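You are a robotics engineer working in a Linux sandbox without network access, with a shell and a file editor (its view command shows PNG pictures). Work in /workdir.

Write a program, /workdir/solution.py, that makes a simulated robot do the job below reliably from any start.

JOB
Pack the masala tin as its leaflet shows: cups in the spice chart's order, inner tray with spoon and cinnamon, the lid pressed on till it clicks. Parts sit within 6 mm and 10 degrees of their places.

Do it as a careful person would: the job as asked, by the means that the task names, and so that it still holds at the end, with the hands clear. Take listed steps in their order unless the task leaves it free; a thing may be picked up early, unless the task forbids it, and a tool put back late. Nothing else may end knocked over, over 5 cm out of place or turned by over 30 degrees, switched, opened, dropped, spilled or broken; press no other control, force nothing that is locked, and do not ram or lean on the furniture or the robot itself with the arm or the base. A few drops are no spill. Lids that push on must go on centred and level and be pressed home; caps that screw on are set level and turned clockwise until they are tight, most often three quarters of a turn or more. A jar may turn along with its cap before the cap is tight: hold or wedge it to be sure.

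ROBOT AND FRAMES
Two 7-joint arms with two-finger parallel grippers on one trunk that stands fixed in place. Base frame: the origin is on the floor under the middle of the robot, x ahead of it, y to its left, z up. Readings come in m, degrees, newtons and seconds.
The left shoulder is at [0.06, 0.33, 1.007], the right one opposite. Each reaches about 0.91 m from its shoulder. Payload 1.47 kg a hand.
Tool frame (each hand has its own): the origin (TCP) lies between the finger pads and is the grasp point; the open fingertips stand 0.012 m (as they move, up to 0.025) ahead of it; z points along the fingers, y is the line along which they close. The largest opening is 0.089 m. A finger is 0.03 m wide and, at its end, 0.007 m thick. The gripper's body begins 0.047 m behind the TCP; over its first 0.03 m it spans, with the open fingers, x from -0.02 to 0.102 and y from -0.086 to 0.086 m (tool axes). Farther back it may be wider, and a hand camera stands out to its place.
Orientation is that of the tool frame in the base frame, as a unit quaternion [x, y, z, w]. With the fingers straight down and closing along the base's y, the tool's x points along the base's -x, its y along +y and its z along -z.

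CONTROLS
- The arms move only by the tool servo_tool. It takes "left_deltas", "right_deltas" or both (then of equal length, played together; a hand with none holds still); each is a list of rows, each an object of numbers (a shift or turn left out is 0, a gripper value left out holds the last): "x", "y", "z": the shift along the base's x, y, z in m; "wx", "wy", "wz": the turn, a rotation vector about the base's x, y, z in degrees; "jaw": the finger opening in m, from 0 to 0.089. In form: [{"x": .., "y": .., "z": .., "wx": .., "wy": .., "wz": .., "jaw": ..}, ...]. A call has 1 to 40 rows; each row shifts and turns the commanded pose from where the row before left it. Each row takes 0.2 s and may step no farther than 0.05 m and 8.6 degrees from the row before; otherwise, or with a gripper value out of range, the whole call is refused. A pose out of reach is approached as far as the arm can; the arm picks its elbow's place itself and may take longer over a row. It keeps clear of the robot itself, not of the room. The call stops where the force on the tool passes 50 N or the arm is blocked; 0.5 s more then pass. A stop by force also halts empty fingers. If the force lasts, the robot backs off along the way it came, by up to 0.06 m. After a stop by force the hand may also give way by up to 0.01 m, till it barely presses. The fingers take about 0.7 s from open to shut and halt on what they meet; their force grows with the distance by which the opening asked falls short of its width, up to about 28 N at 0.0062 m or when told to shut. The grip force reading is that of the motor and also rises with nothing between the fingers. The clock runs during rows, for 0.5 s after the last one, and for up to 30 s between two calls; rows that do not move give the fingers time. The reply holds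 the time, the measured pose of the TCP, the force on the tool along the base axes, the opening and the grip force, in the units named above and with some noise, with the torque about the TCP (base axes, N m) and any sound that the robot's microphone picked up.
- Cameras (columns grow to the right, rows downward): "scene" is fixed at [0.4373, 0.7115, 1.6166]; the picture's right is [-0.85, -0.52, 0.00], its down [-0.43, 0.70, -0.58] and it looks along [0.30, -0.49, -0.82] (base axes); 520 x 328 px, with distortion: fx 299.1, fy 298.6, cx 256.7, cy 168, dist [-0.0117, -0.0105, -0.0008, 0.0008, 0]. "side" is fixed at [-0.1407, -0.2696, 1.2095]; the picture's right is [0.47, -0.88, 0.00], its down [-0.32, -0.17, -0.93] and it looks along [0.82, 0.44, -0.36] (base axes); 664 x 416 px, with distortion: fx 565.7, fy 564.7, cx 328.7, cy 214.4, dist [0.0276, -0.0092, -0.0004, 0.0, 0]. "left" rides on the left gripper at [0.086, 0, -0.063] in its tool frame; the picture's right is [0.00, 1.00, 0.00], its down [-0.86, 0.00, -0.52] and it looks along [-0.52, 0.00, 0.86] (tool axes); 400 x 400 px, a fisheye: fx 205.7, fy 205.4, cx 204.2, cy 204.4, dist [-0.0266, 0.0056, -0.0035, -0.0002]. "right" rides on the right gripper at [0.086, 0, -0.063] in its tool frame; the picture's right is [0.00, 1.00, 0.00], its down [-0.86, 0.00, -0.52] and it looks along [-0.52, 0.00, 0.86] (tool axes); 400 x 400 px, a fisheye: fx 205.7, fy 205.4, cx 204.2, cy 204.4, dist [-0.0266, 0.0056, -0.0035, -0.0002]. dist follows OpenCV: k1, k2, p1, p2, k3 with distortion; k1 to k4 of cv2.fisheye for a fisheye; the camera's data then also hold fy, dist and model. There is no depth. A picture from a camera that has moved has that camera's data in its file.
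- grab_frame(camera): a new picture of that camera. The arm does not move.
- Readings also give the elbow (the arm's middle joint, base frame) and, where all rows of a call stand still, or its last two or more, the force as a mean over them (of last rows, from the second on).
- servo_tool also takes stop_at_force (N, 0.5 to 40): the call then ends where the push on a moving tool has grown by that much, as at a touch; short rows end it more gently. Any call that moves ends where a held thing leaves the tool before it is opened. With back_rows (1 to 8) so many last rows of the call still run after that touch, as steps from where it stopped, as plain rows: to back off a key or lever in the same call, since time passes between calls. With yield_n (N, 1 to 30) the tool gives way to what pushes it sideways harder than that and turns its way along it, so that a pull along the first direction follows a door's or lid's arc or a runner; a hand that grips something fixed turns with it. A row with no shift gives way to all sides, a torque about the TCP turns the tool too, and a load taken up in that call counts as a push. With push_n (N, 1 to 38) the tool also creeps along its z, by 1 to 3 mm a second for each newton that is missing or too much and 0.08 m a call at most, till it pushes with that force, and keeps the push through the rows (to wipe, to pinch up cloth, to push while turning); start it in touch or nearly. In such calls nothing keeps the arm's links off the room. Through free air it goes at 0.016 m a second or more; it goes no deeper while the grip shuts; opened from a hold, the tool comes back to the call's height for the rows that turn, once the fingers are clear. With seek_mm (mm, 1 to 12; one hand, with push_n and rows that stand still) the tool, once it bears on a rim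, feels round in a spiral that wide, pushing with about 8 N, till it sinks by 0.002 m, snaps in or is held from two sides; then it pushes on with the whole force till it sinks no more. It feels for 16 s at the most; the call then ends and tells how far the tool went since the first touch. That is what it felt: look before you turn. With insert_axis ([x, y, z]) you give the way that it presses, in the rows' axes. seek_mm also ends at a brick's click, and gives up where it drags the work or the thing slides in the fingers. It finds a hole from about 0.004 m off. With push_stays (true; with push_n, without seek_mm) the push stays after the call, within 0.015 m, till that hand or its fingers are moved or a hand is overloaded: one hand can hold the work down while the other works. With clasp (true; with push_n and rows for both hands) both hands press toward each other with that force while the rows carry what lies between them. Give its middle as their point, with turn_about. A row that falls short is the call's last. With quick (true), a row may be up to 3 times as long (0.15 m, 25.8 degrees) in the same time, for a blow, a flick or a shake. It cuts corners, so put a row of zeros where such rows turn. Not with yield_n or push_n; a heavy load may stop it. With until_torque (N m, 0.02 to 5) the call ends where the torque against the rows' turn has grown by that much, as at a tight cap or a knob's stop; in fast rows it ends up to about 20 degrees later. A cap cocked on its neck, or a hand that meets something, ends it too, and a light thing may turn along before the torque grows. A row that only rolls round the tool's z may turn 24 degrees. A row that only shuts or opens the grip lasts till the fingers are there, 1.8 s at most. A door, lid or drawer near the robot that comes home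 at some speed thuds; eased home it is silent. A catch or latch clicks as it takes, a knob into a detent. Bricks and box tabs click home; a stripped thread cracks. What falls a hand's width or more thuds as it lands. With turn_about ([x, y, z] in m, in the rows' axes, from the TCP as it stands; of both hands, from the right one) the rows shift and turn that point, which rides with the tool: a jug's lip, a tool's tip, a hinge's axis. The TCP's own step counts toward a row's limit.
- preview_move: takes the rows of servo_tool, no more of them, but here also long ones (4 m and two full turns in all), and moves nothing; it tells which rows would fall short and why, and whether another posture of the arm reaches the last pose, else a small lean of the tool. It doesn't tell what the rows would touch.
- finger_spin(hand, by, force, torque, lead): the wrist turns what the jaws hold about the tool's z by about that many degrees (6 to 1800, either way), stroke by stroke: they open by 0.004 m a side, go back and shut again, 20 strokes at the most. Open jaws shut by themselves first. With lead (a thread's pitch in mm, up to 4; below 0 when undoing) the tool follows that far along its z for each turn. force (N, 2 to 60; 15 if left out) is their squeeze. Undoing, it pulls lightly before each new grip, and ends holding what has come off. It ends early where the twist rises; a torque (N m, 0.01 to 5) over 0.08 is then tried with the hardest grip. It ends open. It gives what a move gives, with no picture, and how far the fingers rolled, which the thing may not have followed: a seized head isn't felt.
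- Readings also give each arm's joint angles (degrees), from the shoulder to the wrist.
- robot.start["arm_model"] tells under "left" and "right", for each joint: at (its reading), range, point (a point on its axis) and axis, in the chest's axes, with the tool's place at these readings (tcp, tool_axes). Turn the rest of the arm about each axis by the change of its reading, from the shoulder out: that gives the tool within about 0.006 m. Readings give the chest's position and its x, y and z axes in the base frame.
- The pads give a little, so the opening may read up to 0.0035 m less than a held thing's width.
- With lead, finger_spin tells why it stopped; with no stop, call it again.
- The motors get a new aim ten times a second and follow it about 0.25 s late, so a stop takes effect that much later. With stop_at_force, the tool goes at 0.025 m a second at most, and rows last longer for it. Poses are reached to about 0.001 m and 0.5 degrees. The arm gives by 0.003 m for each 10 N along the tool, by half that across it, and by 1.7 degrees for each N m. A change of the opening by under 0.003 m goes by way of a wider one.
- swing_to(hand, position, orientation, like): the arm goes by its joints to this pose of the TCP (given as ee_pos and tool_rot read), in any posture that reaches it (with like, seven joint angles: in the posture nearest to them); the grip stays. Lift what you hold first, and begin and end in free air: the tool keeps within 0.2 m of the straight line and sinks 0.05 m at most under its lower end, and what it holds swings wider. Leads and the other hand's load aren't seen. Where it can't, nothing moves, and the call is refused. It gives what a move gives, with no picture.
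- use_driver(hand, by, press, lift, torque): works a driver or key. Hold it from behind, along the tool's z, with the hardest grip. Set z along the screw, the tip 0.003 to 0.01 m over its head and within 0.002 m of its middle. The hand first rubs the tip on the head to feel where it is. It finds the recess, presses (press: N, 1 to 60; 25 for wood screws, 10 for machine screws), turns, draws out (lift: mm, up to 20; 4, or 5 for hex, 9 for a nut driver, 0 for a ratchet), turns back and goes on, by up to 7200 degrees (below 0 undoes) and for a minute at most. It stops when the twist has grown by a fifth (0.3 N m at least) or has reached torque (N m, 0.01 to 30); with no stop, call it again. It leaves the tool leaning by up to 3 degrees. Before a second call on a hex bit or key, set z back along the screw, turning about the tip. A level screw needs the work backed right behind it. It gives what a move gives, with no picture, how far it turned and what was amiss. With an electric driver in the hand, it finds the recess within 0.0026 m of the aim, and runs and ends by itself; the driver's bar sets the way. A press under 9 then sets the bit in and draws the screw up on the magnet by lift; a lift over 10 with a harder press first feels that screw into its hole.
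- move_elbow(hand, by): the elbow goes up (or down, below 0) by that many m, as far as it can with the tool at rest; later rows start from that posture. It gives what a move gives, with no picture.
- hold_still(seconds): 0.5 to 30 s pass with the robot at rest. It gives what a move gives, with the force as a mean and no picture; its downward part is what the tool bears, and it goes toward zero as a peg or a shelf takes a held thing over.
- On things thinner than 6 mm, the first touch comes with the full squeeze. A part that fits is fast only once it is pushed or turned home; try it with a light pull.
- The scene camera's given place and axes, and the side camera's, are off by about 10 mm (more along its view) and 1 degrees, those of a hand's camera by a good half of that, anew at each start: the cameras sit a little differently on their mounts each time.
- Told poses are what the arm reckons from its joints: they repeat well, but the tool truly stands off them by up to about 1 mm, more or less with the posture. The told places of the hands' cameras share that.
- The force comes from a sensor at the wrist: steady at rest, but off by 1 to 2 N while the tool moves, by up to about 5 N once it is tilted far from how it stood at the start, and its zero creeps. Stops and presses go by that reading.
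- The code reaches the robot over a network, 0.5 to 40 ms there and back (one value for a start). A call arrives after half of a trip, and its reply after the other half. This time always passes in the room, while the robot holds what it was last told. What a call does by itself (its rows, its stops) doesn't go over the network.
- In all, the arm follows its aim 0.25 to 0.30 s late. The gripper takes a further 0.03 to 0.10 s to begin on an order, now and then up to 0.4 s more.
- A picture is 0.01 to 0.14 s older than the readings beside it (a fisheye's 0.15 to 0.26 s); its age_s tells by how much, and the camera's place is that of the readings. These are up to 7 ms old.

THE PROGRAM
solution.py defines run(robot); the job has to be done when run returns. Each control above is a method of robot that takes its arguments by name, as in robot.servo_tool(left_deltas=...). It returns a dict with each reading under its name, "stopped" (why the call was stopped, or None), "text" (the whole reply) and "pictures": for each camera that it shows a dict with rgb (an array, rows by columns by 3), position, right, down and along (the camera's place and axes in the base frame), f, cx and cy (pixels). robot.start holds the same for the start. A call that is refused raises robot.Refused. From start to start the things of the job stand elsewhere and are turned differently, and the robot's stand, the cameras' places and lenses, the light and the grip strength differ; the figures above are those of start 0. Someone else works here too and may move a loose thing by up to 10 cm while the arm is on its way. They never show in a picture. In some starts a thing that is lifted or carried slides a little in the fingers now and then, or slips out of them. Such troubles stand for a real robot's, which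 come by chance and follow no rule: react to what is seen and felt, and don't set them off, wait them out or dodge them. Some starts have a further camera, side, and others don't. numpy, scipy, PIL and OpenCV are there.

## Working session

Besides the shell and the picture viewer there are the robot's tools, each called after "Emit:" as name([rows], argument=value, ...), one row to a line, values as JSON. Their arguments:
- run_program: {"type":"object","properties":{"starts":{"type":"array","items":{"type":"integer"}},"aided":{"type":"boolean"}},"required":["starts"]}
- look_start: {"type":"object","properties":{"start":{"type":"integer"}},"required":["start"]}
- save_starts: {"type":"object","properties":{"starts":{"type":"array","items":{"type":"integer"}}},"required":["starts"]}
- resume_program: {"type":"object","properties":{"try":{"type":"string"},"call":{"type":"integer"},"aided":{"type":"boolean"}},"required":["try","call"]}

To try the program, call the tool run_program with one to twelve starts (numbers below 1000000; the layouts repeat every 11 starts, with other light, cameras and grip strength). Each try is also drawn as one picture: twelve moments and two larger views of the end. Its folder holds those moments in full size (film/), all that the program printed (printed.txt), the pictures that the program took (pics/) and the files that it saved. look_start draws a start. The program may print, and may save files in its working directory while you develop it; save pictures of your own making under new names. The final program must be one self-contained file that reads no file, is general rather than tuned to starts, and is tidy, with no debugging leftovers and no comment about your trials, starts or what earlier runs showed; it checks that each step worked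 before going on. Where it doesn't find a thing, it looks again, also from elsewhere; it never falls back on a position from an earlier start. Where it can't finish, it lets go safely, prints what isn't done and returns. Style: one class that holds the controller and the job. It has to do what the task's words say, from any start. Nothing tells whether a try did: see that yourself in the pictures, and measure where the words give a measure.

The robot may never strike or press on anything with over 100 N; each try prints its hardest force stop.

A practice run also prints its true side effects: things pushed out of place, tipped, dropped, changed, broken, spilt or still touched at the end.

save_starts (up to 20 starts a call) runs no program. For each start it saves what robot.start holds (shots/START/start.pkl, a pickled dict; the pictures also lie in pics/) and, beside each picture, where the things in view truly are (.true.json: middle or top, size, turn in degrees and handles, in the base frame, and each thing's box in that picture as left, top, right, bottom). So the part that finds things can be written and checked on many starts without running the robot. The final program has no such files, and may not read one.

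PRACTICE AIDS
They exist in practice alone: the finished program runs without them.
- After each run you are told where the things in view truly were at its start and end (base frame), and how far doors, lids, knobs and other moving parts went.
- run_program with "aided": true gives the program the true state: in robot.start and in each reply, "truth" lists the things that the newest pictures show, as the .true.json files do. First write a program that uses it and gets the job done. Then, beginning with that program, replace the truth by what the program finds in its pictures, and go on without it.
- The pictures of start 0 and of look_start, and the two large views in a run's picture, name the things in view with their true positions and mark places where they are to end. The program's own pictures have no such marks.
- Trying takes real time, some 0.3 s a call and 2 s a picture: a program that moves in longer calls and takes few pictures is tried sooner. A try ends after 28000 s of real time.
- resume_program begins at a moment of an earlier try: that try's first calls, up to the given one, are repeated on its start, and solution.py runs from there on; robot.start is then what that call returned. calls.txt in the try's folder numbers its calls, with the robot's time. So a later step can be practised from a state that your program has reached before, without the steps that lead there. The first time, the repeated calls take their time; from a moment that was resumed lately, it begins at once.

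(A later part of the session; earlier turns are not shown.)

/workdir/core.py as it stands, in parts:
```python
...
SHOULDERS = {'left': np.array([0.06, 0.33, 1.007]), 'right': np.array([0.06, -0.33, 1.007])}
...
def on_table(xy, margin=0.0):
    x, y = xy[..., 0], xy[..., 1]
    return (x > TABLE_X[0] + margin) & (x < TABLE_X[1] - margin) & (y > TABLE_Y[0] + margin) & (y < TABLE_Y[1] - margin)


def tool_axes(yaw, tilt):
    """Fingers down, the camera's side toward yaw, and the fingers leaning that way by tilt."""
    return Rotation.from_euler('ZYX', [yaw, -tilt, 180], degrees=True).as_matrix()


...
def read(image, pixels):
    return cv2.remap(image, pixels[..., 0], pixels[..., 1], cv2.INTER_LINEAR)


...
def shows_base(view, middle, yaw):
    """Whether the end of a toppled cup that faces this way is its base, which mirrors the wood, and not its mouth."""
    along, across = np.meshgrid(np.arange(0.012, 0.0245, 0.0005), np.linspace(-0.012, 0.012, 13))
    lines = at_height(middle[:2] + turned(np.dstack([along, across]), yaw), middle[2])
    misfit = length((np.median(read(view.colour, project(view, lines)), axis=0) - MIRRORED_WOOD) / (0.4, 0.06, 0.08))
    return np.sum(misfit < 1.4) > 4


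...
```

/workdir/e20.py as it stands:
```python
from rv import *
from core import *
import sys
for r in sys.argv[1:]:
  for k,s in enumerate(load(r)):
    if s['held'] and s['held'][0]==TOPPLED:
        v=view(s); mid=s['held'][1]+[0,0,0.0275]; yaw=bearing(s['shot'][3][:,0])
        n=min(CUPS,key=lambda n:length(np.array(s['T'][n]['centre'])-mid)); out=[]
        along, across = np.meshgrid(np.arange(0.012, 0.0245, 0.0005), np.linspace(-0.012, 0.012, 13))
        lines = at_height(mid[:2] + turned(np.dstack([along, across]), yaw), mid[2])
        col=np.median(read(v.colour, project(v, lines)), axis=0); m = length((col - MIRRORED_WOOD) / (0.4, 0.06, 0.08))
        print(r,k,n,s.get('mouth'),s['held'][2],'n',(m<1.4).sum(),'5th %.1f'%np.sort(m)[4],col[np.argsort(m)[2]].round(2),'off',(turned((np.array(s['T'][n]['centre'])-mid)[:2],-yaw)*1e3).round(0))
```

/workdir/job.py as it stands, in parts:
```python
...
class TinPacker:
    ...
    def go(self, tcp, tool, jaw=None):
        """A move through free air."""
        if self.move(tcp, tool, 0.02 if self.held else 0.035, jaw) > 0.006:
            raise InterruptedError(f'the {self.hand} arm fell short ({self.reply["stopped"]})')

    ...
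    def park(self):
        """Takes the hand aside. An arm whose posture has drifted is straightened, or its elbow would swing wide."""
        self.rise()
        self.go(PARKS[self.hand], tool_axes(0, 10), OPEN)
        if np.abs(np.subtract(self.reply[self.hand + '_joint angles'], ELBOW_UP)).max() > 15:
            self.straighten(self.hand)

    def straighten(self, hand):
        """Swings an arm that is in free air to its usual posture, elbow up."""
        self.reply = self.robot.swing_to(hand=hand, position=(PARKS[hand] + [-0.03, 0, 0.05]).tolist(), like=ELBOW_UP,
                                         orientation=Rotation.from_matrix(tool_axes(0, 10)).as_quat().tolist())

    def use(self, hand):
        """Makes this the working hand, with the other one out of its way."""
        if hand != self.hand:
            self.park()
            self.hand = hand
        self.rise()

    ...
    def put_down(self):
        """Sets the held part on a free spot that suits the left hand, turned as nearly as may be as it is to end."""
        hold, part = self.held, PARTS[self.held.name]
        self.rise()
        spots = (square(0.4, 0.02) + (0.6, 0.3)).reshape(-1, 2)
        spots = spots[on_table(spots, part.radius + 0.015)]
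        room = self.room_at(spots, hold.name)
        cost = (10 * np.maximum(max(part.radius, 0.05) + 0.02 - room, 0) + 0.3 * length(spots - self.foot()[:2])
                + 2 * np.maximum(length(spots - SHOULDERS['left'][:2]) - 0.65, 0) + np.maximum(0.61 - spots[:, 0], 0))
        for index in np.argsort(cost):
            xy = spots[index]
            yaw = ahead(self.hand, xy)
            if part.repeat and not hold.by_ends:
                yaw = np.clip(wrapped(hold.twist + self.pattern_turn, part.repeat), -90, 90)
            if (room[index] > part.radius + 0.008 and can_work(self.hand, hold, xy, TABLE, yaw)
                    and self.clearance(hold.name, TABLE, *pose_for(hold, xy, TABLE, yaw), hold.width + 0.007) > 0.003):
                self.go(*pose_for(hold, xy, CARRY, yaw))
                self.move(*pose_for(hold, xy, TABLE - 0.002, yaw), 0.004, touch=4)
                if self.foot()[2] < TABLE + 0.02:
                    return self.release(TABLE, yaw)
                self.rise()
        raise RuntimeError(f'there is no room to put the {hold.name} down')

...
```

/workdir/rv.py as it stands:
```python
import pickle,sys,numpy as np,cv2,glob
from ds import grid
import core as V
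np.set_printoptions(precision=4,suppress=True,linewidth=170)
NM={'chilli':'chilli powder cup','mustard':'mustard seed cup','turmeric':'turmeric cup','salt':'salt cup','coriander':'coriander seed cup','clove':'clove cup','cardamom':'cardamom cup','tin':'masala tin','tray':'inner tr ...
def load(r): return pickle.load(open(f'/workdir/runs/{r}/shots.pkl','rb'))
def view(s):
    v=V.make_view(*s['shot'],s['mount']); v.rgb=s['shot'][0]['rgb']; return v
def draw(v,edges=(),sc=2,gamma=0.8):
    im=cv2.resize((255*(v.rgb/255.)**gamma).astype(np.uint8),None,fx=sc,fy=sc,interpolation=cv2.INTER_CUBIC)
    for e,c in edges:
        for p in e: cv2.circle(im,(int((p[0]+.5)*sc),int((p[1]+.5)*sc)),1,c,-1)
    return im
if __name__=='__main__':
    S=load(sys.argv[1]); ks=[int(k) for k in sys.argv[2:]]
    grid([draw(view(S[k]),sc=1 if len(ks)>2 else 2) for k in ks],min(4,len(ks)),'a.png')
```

Emit:
run_program(starts=[0,4,17,23], aided=true)

```text
start 0: the program crashed; ended at 666 s after 354 calls; force stops 0; side effects: none; picture: runs/032_start0/film.png
truly, at the start (base frame, m): masala tin middle [0.706, 0.155, 0.771], turned -97.0 degrees; salt cup middle [0.578, -0.148, 0.758], turned -80.0 degrees; turmeric cup middle [0.582, 0.409, 0.758], turned -75.0 degrees; mustard seed cup middle [0.595, 0.323, 0.758], turned -72.0 degrees; chilli powder cup middle [0.613, -0.006, 0.758], turned -87.0 degrees; cardamom cup middle [0.558, 0.54, 0.758], turned -63.0 degrees; clove cup middle [0.573, -0.233, 0.758], turned -73.0 degrees; coriander seed cup middle [0.735, 0.549, 0.758], turned -84.0 degrees; inner tray middle [0.758, 0.388, 0.749], turned -97.0 degrees; spice spoon middle [0.73, -0.221, 0.745], turned -116.0 degrees; cinnamon stick middle [0.598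, -0.315, 0.746], turned -114.0 degrees; masala tin lid middle [0.772, -0.073, 0.759], turned -91.0 degrees
truly, at the end (base frame, m): masala tin middle [0.706, 0.155, 0.771], turned -97.0 degrees; salt cup middle [0.587, -0.101, 0.758], turned -98.0 degrees; turmeric cup middle [0.582, 0.409, 0.758], turned -75.0 degrees; mustard seed cup middle [0.595, 0.323, 0.758], turned -72.0 degrees; chilli powder cup middle [0.602, 0.018, 0.758], turned -105.0 degrees; cardamom cup middle [0.616, 0.543, 0.758], turned -74.0 degrees; clove cup middle [0.571, -0.23, 0.767], turned -89.0 degrees; coriander seed cup middle [0.617, 0.66, 0.758], turned -81.0 degrees; inner tray middle [0.758, 0.388, 0.749], turned -97.0 degrees; spice spoon middle [0.73, -0.221, 0.745], turned -116.0 degrees; cinnamon stick middle [0.598, -0.315, 0.746], turned -114.0 degrees; masala tin lid middle [0.772, -0.073, 0.759], turned -91.0 degrees
lay clove the right arm fell short (stopped in row 1 (right hand): the arm was blocked (forearm on something outside); the commanded pose is now the measured one)
[('coriander', 180, 3, 0), ('cardamom', 180, 3, 0), ('salt', 0, 3, 0), ('chilli', 0, 3, 0)]
Traceback (most recent call last):
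  File "solution.py", line 1236, in run
    try: XP(p) if 'XP' in globals() else p.work()
         ~~^^^
  File "solution.py", line 1263, in XP
    print(out); p.park()
                ~~~~~~^^
  File "solution.py", line 665, in park
    self.go(PARKS[self.hand], tool_axes(0, 10), OPEN)
    ~~~~~~~^^^^^^^^^^^^^^^^^^^^^^^^^^^^^^^^^^^^^^^^^^
  File "solution.py", line 652, in go
    raise InterruptedError(f'the {self.hand} arm fell short ({self.reply["stopped"]})')
InterruptedError: the right arm fell short (stopped in row 1 (right hand): the arm was blocked (forearm on something outside); the commanded pose is now the measured one)

start 4: the program crashed; ended at 443 s after 234 calls; force stops 0; side effects: none; picture: runs/032_start4/film.png
truly, at the start (base frame, m): masala tin middle [0.688, 0.145, 0.771], turned -77.0 degrees; salt cup middle [0.594, -0.14, 0.758], turned -69.0 degrees; turmeric cup middle [0.577, 0.39, 0.758], turned -91.0 degrees; mustard seed cup middle [0.562, 0.307, 0.758], turned -90.0 degrees; chilli powder cup middle [0.574, -0.035, 0.758], turned -77.0 degrees; cardamom cup middle [0.558, 0.501, 0.758], turned -112.0 degrees; clove cup middle [0.6, -0.269, 0.758], turned -68.0 degrees; coriander seed cup middle [0.655, 0.562, 0.758], turned -111.0 degrees; inner tray middle [0.755, 0.377, 0.749], turned -91.0 degrees; spice spoon middle [0.73, -0.23, 0.745], turned -92.0 degrees; cinnamon stick middle [0.757, -0.316, 0.746], turned -101.0 degrees; masala tin lid middle [0.761, -0.091, 0.759], turned -88.0 degrees
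truly, at the end (base frame, m): masala tin middle [0.688, 0.145, 0.771], turned -77.0 degrees; salt cup middle [0.546, 0.059, 0.758], turned -64.0 degrees; turmeric cup middle [0.577, 0.39, 0.758], turned -91.0 degrees; mustard seed cup middle [0.562, 0.307, 0.758], turned -90.0 degrees; chilli powder cup middle [0.557, -0.024, 0.758], turned -129.0 degrees; cardamom cup middle [0.618, 0.512, 0.758], turned -76.0 degrees; clove cup middle [0.572, -0.265, 0.767], turned -87.0 degrees; coriander seed cup middle [0.624, 0.599, 0.758], turned -126.0 degrees; inner tray middle [0.755, 0.377, 0.749], turned -91.0 degrees; spice spoon middle [0.73, -0.23, 0.745], turned -92.0 degrees; cinnamon stick middle [0.757, -0.316, 0.746], turned -101.0 degrees; masala tin lid middle [0.761, -0.091, 0.759], turned -88.0 degrees
lay clove the right arm fell short (stopped in row 8 (right hand): the arm was blocked (forearm on something outside); the commanded pose is now the measured one)
[('coriander', 0, 3, 0), ('cardamom', 0, 1, 0), ('salt', 180, 3, 0), ('chilli', 180, 1, 0)]
Traceback (most recent call last):
  File "solution.py", line 1236, in run
    try: XP(p) if 'XP' in globals() else p.work()
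         ~~^^^
  File "solution.py", line 1263, in XP
    print(out); p.park()
                ~~~~~~^^
  File "solution.py", line 665, in park
    self.go(PARKS[self.hand], tool_axes(0, 10), OPEN)
    ~~~~~~~^^^^^^^^^^^^^^^^^^^^^^^^^^^^^^^^^^^^^^^^^^
  File "solution.py", line 652, in go
    raise InterruptedError(f'the {self.hand} arm fell short ({self.reply["stopped"]})')
InterruptedError: the right arm fell short (stopped in row 2 (right hand): the arm was blocked (forearm on something outside); the commanded pose is now the measured one)

start 17: the program ran to its end; ended at 551 s after 301 calls; force stops 0; side effects: none; picture: runs/032_start17/film.png
truly, at the start (base frame, m): masala tin middle [0.69, 0.134, 0.771], turned -73.0 degrees; salt cup middle [0.594, -0.125, 0.758], turned -105.0 degrees; turmeric cup middle [0.633, 0.415, 0.758], turned -100.0 degrees; mustard seed cup middle [0.555, 0.303, 0.758], turned -79.0 degrees; chilli powder cup middle [0.573, -0.04, 0.758], turned -81.0 degrees; cardamom cup middle [0.586, 0.555, 0.758], turned -64.0 degrees; clove cup middle [0.581, -0.249, 0.758], turned -61.0 degrees; coriander seed cup middle [0.691, 0.578, 0.758], turned -65.0 degrees; inner tray middle [0.774, 0.376, 0.749], turned -95.0 degrees; spice spoon middle [0.727, -0.233, 0.745], turned -102.0 degrees; cinnamon stick middle [0.703, -0.325, 0.746], turned -89.0 degrees; masala tin lid middle [0.775, -0.09, 0.759], turned -90.0 degrees
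truly, at the end (base frame, m): masala tin middle [0.69, 0.134, 0.771], turned -73.0 degrees; salt cup middle [0.64, -0.141, 0.758], turned -106.0 degrees; turmeric cup middle [0.633, 0.415, 0.758], turned -100.0 degrees; mustard seed cup middle [0.555, 0.303, 0.758], turned -79.0 degrees; chilli powder cup middle [0.56, -0.019, 0.758], turned -150.0 degrees; cardamom cup middle [0.606, 0.561, 0.758], turned -73.0 degrees; clove cup middle [0.567, -0.101, 0.758], turned -65.0 degrees; coriander seed cup middle [0.606, 0.659, 0.758], turned -66.0 degrees; inner tray middle [0.774, 0.376, 0.749], turned -95.0 degrees; spice spoon middle [0.727, -0.233, 0.745], turned -102.0 degrees; cinnamon stick middle [0.703, -0.325, 0.746], turned -89.0 degrees; masala tin lid middle [0.775, -0.09, 0.759], turned -90.0 degrees
   the toppled cup lies otherwise than planned for
   the toppled cup lies otherwise than planned for
lay salt the salt lies otherwise than planned for
[('coriander', 180, 3, 0), ('cardamom', 180, 5, 0), ('chilli', 180, 1, 0), ('clove', 0, 3, 0)]

start 23: the program ran to its end; ended at 827 s after 452 calls; force stops 0; side effects: none; picture: runs/032_start23/film.png
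truly, at the start (base frame, m): masala tin middle [0.702, 0.151, 0.771], turned -83.0 degrees; salt cup middle [0.583, -0.11, 0.758], turned -105.0 degrees; turmeric cup middle [0.611, 0.403, 0.758], turned -102.0 degrees; mustard seed cup middle [0.561, 0.317, 0.758], turned -100.0 degrees; chilli powder cup middle [0.601, -0.008, 0.758], turned -105.0 degrees; cardamom cup middle [0.602, 0.515, 0.758], turned -78.0 degrees; clove cup middle [0.564, -0.241, 0.758], turned -98.0 degrees; coriander seed cup middle [0.758, 0.531, 0.758], turned -107.0 degrees; inner tray middle [0.789, 0.376, 0.749], turned -79.0 degrees; spice spoon middle [0.73, -0.234, 0.745], turned -103.0 degrees; cinnamon stick middle [0.75, -0.306, 0.746], turned -105.0 degrees; masala tin lid middle [0.777, -0.083, 0.759], turned -94.0 degrees
truly, at the end (base frame, m): masala tin middle [0.702, 0.151, 0.771], turned -83.0 degrees; salt cup middle [0.545, -0.099, 0.758], turned -100.0 degrees; turmeric cup middle [0.611, 0.403, 0.758], turned -102.0 degrees; mustard seed cup middle [0.561, 0.317, 0.758], turned -100.0 degrees; chilli powder cup middle [0.579, -0.001, 0.758], turned -115.0 degrees; cardamom cup middle [0.609, 0.502, 0.758], turned -65.0 degrees; clove cup middle [0.554, 0.1, 0.758], turned -109.0 degrees; coriander seed cup middle [0.614, 0.659, 0.758], turned -99.0 degrees; inner tray middle [0.789, 0.376, 0.749], turned -79.0 degrees; spice spoon middle [0.73, -0.234, 0.745], turned -103.0 degrees; cinnamon stick middle [0.75, -0.306, 0.746], turned -105.0 degrees; masala tin lid middle [0.777, -0.083, 0.759], turned -94.0 degrees
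[('coriander', 180, 3, 0), ('cardamom', 180, 3, 0), ('salt', 180, 3, 0), ('chilli', 0, 3, 0), ('clove', 180, 3, 0)]
```

```bash
cd /workdir && cp good_023.py solution.py; python3 e20.py 032_start0 032_start4 032_start17 032_start23 | cut -c5-
```

```text
start0 33 coriander None 22 n 0 5th 4.1 [-0.49 -0.11  0.06] off [3. 0.]
start0 58 cardamom None 22 n 0 5th 6.5 [-0.32 -0.27  0.03] off [3. 0.]
start0 86 salt None 22 n 13 5th 0.5 [-0.41  0.11  0.2 ] off [ 6. -1.]
start0 117 chilli None 22 n 12 5th 0.7 [-0.48  0.1   0.14] off [ 3. -2.]
start4 33 coriander None 22 n 16 5th 0.9 [-0.53  0.11  0.2 ] off [ 2. -1.]
start4 63 salt None 22 n 0 5th 5.2 [-0.3  -0.16 -0.06] off [3. 1.]
start17 33 coriander None 22 n 0 5th 4.3 [-0.37 -0.13  0.07] off [1. 0.]
start17 62 cardamom None 22 n 0 5th 6.7 [-0.15 -0.27 -0.03] off [-0. -0.]
start17 95 clove None 22 n 8 5th 0.9 [-0.36  0.12  0.23] off [ 6. -2.]
start23 33 coriander None 22 n 0 5th 3.8 [-0.49 -0.11  0.08] off [3. 0.]
start23 58 cardamom None 22 n 0 5th 6.7 [-0.26 -0.28  0.03] off [-1.  1.]
start23 86 salt None 22 n 0 5th 5.4 [-0.09 -0.19 -0.01] off [3. 1.]
start23 117 chilli None 22 n 17 5th 1.0 [-0.52  0.13  0.21] off [ 3. -1.]
start23 149 clove None 22 n 0 5th 2.7 [-1.1   0.1   0.03] off [7. 0.]
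```

```bash
cd /workdir && grep -h -A3 'PICK toppled' runs/032_*/log.txt | grep -E 'PICK toppled|stop' | cut -c1-150 | sed -E 's/stop row.*hand\):|F was asked.*lie[s]?//g' | grep -v -E '0\.[56][0-9]+, 0\.[56]' | head -30
```

```text
[227 t435] PICK toppled cup right yaw 4 tilt 22 room 12  [0.572, -0.14]
[236 t449]     /22  [0.5617, -0.0995, 0.7868] [0.6, 0.2, -0.4] gap 0.0549 foot 0.7458
[315 t599] PICK toppled cup left yaw -5 tilt 22 room 16  [0.577, -0.004]
[324 t614]     /22  [0.5812, 0.0199, 0.7861] [-0.3, -0.2, 0.5] gap 0.0551 foot 0.7451
[271 t507] PICK toppled cup right yaw 2 tilt 22 room 47  [0.576, -0.24]
[280 t521]     /22  [0.5624, -0.1006, 0.7876] [-0.6, 0.1, -0.9] gap 0.0547 foot 0.7466
[238 t444] PICK toppled cup right yaw 3 tilt 22 room 25  [0.596, -0.116]
[249 t464]     /3  [0.5465, -0.0997, 0.7686] [0.2, -0.4, 1.2] gap 0.0535 foot 0.7397
[331 t618] PICK toppled cup right yaw 1 tilt 22 room 21  [0.574, 0.002]
[341 t636]     /22  [0.5614, 0.0002, 0.7853] [0.5, -0.4, -0.4] gap 0.0548 foot 0.7443
[420 t781] PICK toppled cup right yaw 2 tilt 22 room 38  [0.596, -0.243]
[172 t331] PICK toppled cup right yaw -2 tilt 22 room 25  [0.595, -0.143]
[182 t350]     /3  [0.5468, 0.0601, 0.7693] [-0.2, -0.2, 0.4] gap 0.0536 foot 0.7405
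```

```bash
cd /workdir && python3 - <<'E'
j=open('job.py').read(); c=open('core.py').read()
def rep(s,a,b):
    assert s.count(a)==1,(a,s.count(a)); return s.replace(a,b)
j=rep(j,"spots = spots[on_table(spots, part.radius + 0.015)]","spots = spots[on_table(spots, part.radius + 0.015) & (spots[:, 1] > -0.11)]")
c=rep(c,"np.arange(0.012, 0.0245, 0.0005)","np.arange(0.013, 0.028, 0.0005)")
open('job.py','w').write(j); open('core.py','w').write(c)
E
cat > xp2.py <<'E'
def XP(p):
    def show(w): print(w, p.hand, np.round(p.reply[p.hand + '_elbow'], 2).tolist(), np.round(p.reply[p.hand + '_joint angles']).astype(int).tolist())
    for hand in SHOULDERS: p.straighten(hand)
    for hand, pts in (('right', [(0.55, -0.1), (0.55, -0.14), (0.55, 0.16), (0.55, -0.19)]), ('left', [(0.55, -0.1), (0.55, 0.33), (0.55, 0.7)])):
        p.use(hand)
        for x, y in pts:
            try:
                p.go(np.array([0.6, -0.25 if hand == 'right' else 0.25, 0.87]), tool_axes(0, 22))
                p.go(np.array([x - 0.01, y, 0.85]), tool_axes(0, 70)); show((x, y))
                p.park()
            except InterruptedError as e: print(e); show('stuck'); p.reply = p.real.move_elbow(hand=hand, by=0.05); show('elbow'); p.park()
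E
cat core.py job.py dbg.py xp2.py > solution.py
```

```text
(no output)
```

Emit:
run_program(starts=[4], aided=true)

```text
start 4: the program ran to its end; ended at 89 s after 35 calls; force stops 0; side effects: none; picture: runs/033_start4/film.png
truly, at the start (base frame, m): masala tin middle [0.688, 0.145, 0.771], turned -77.0 degrees; salt cup middle [0.594, -0.14, 0.758], turned -69.0 degrees; turmeric cup middle [0.577, 0.39, 0.758], turned -91.0 degrees; mustard seed cup middle [0.562, 0.307, 0.758], turned -90.0 degrees; chilli powder cup middle [0.574, -0.035, 0.758], turned -77.0 degrees; cardamom cup middle [0.558, 0.501, 0.758], turned -112.0 degrees; clove cup middle [0.6, -0.269, 0.758], turned -68.0 degrees; coriander seed cup middle [0.655, 0.562, 0.758], turned -111.0 degrees; inner tray middle [0.755, 0.377, 0.749], turned -91.0 degrees; spice spoon middle [0.73, -0.23, 0.745], turned -92.0 degrees; cinnamon stick middle [0.757, -0.316, 0.746], turned -101.0 degrees; masala tin lid middle [0.761, -0.091, 0.759], turned -88.0 degrees
truly, at the end (base frame, m): masala tin middle [0.688, 0.145, 0.771], turned -77.0 degrees; salt cup middle [0.594, -0.14, 0.758], turned -69.0 degrees; turmeric cup middle [0.577, 0.39, 0.758], turned -91.0 degrees; mustard seed cup middle [0.562, 0.307, 0.758], turned -90.0 degrees; chilli powder cup middle [0.574, -0.035, 0.758], turned -77.0 degrees; cardamom cup middle [0.558, 0.501, 0.758], turned -112.0 degrees; clove cup middle [0.6, -0.269, 0.758], turned -68.0 degrees; coriander seed cup middle [0.655, 0.562, 0.758], turned -111.0 degrees; inner tray middle [0.755, 0.377, 0.749], turned -91.0 degrees; spice spoon middle [0.73, -0.23, 0.745], turned -92.0 degrees; cinnamon stick middle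 [0.757, -0.316, 0.746], turned -101.0 degrees; masala tin lid middle [0.761, -0.091, 0.759], turned -88.0 degrees
(0.55, -0.1) right [0.15, -0.24, 1.28] [54, 15, -17, 140, -133, 47, 164]
(0.55, -0.14) right [0.1, -0.07, 1.15] [90, 54, -51, 149, 30, -50, 40]
(0.55, 0.16) right [0.16, -0.12, 1.19] [69, 41, -13, 98, -95, 48, 138]
(0.55, -0.19) right [0.12, -0.07, 1.13] [88, 60, -58, 154, 15, -57, 54]
(0.55, -0.1) left [0.13, 0.13, 1.22] [76, 36, -25, 110, -100, 43, 146]
(0.55, 0.33) left [0.24, 0.12, 1.11] [58, 65, -60, 155, -3, -82, 55]
(0.55, 0.7) left [-0.02, 0.61, 1.04] [-115, 79, 64, 122, -60, -10, -32]
```

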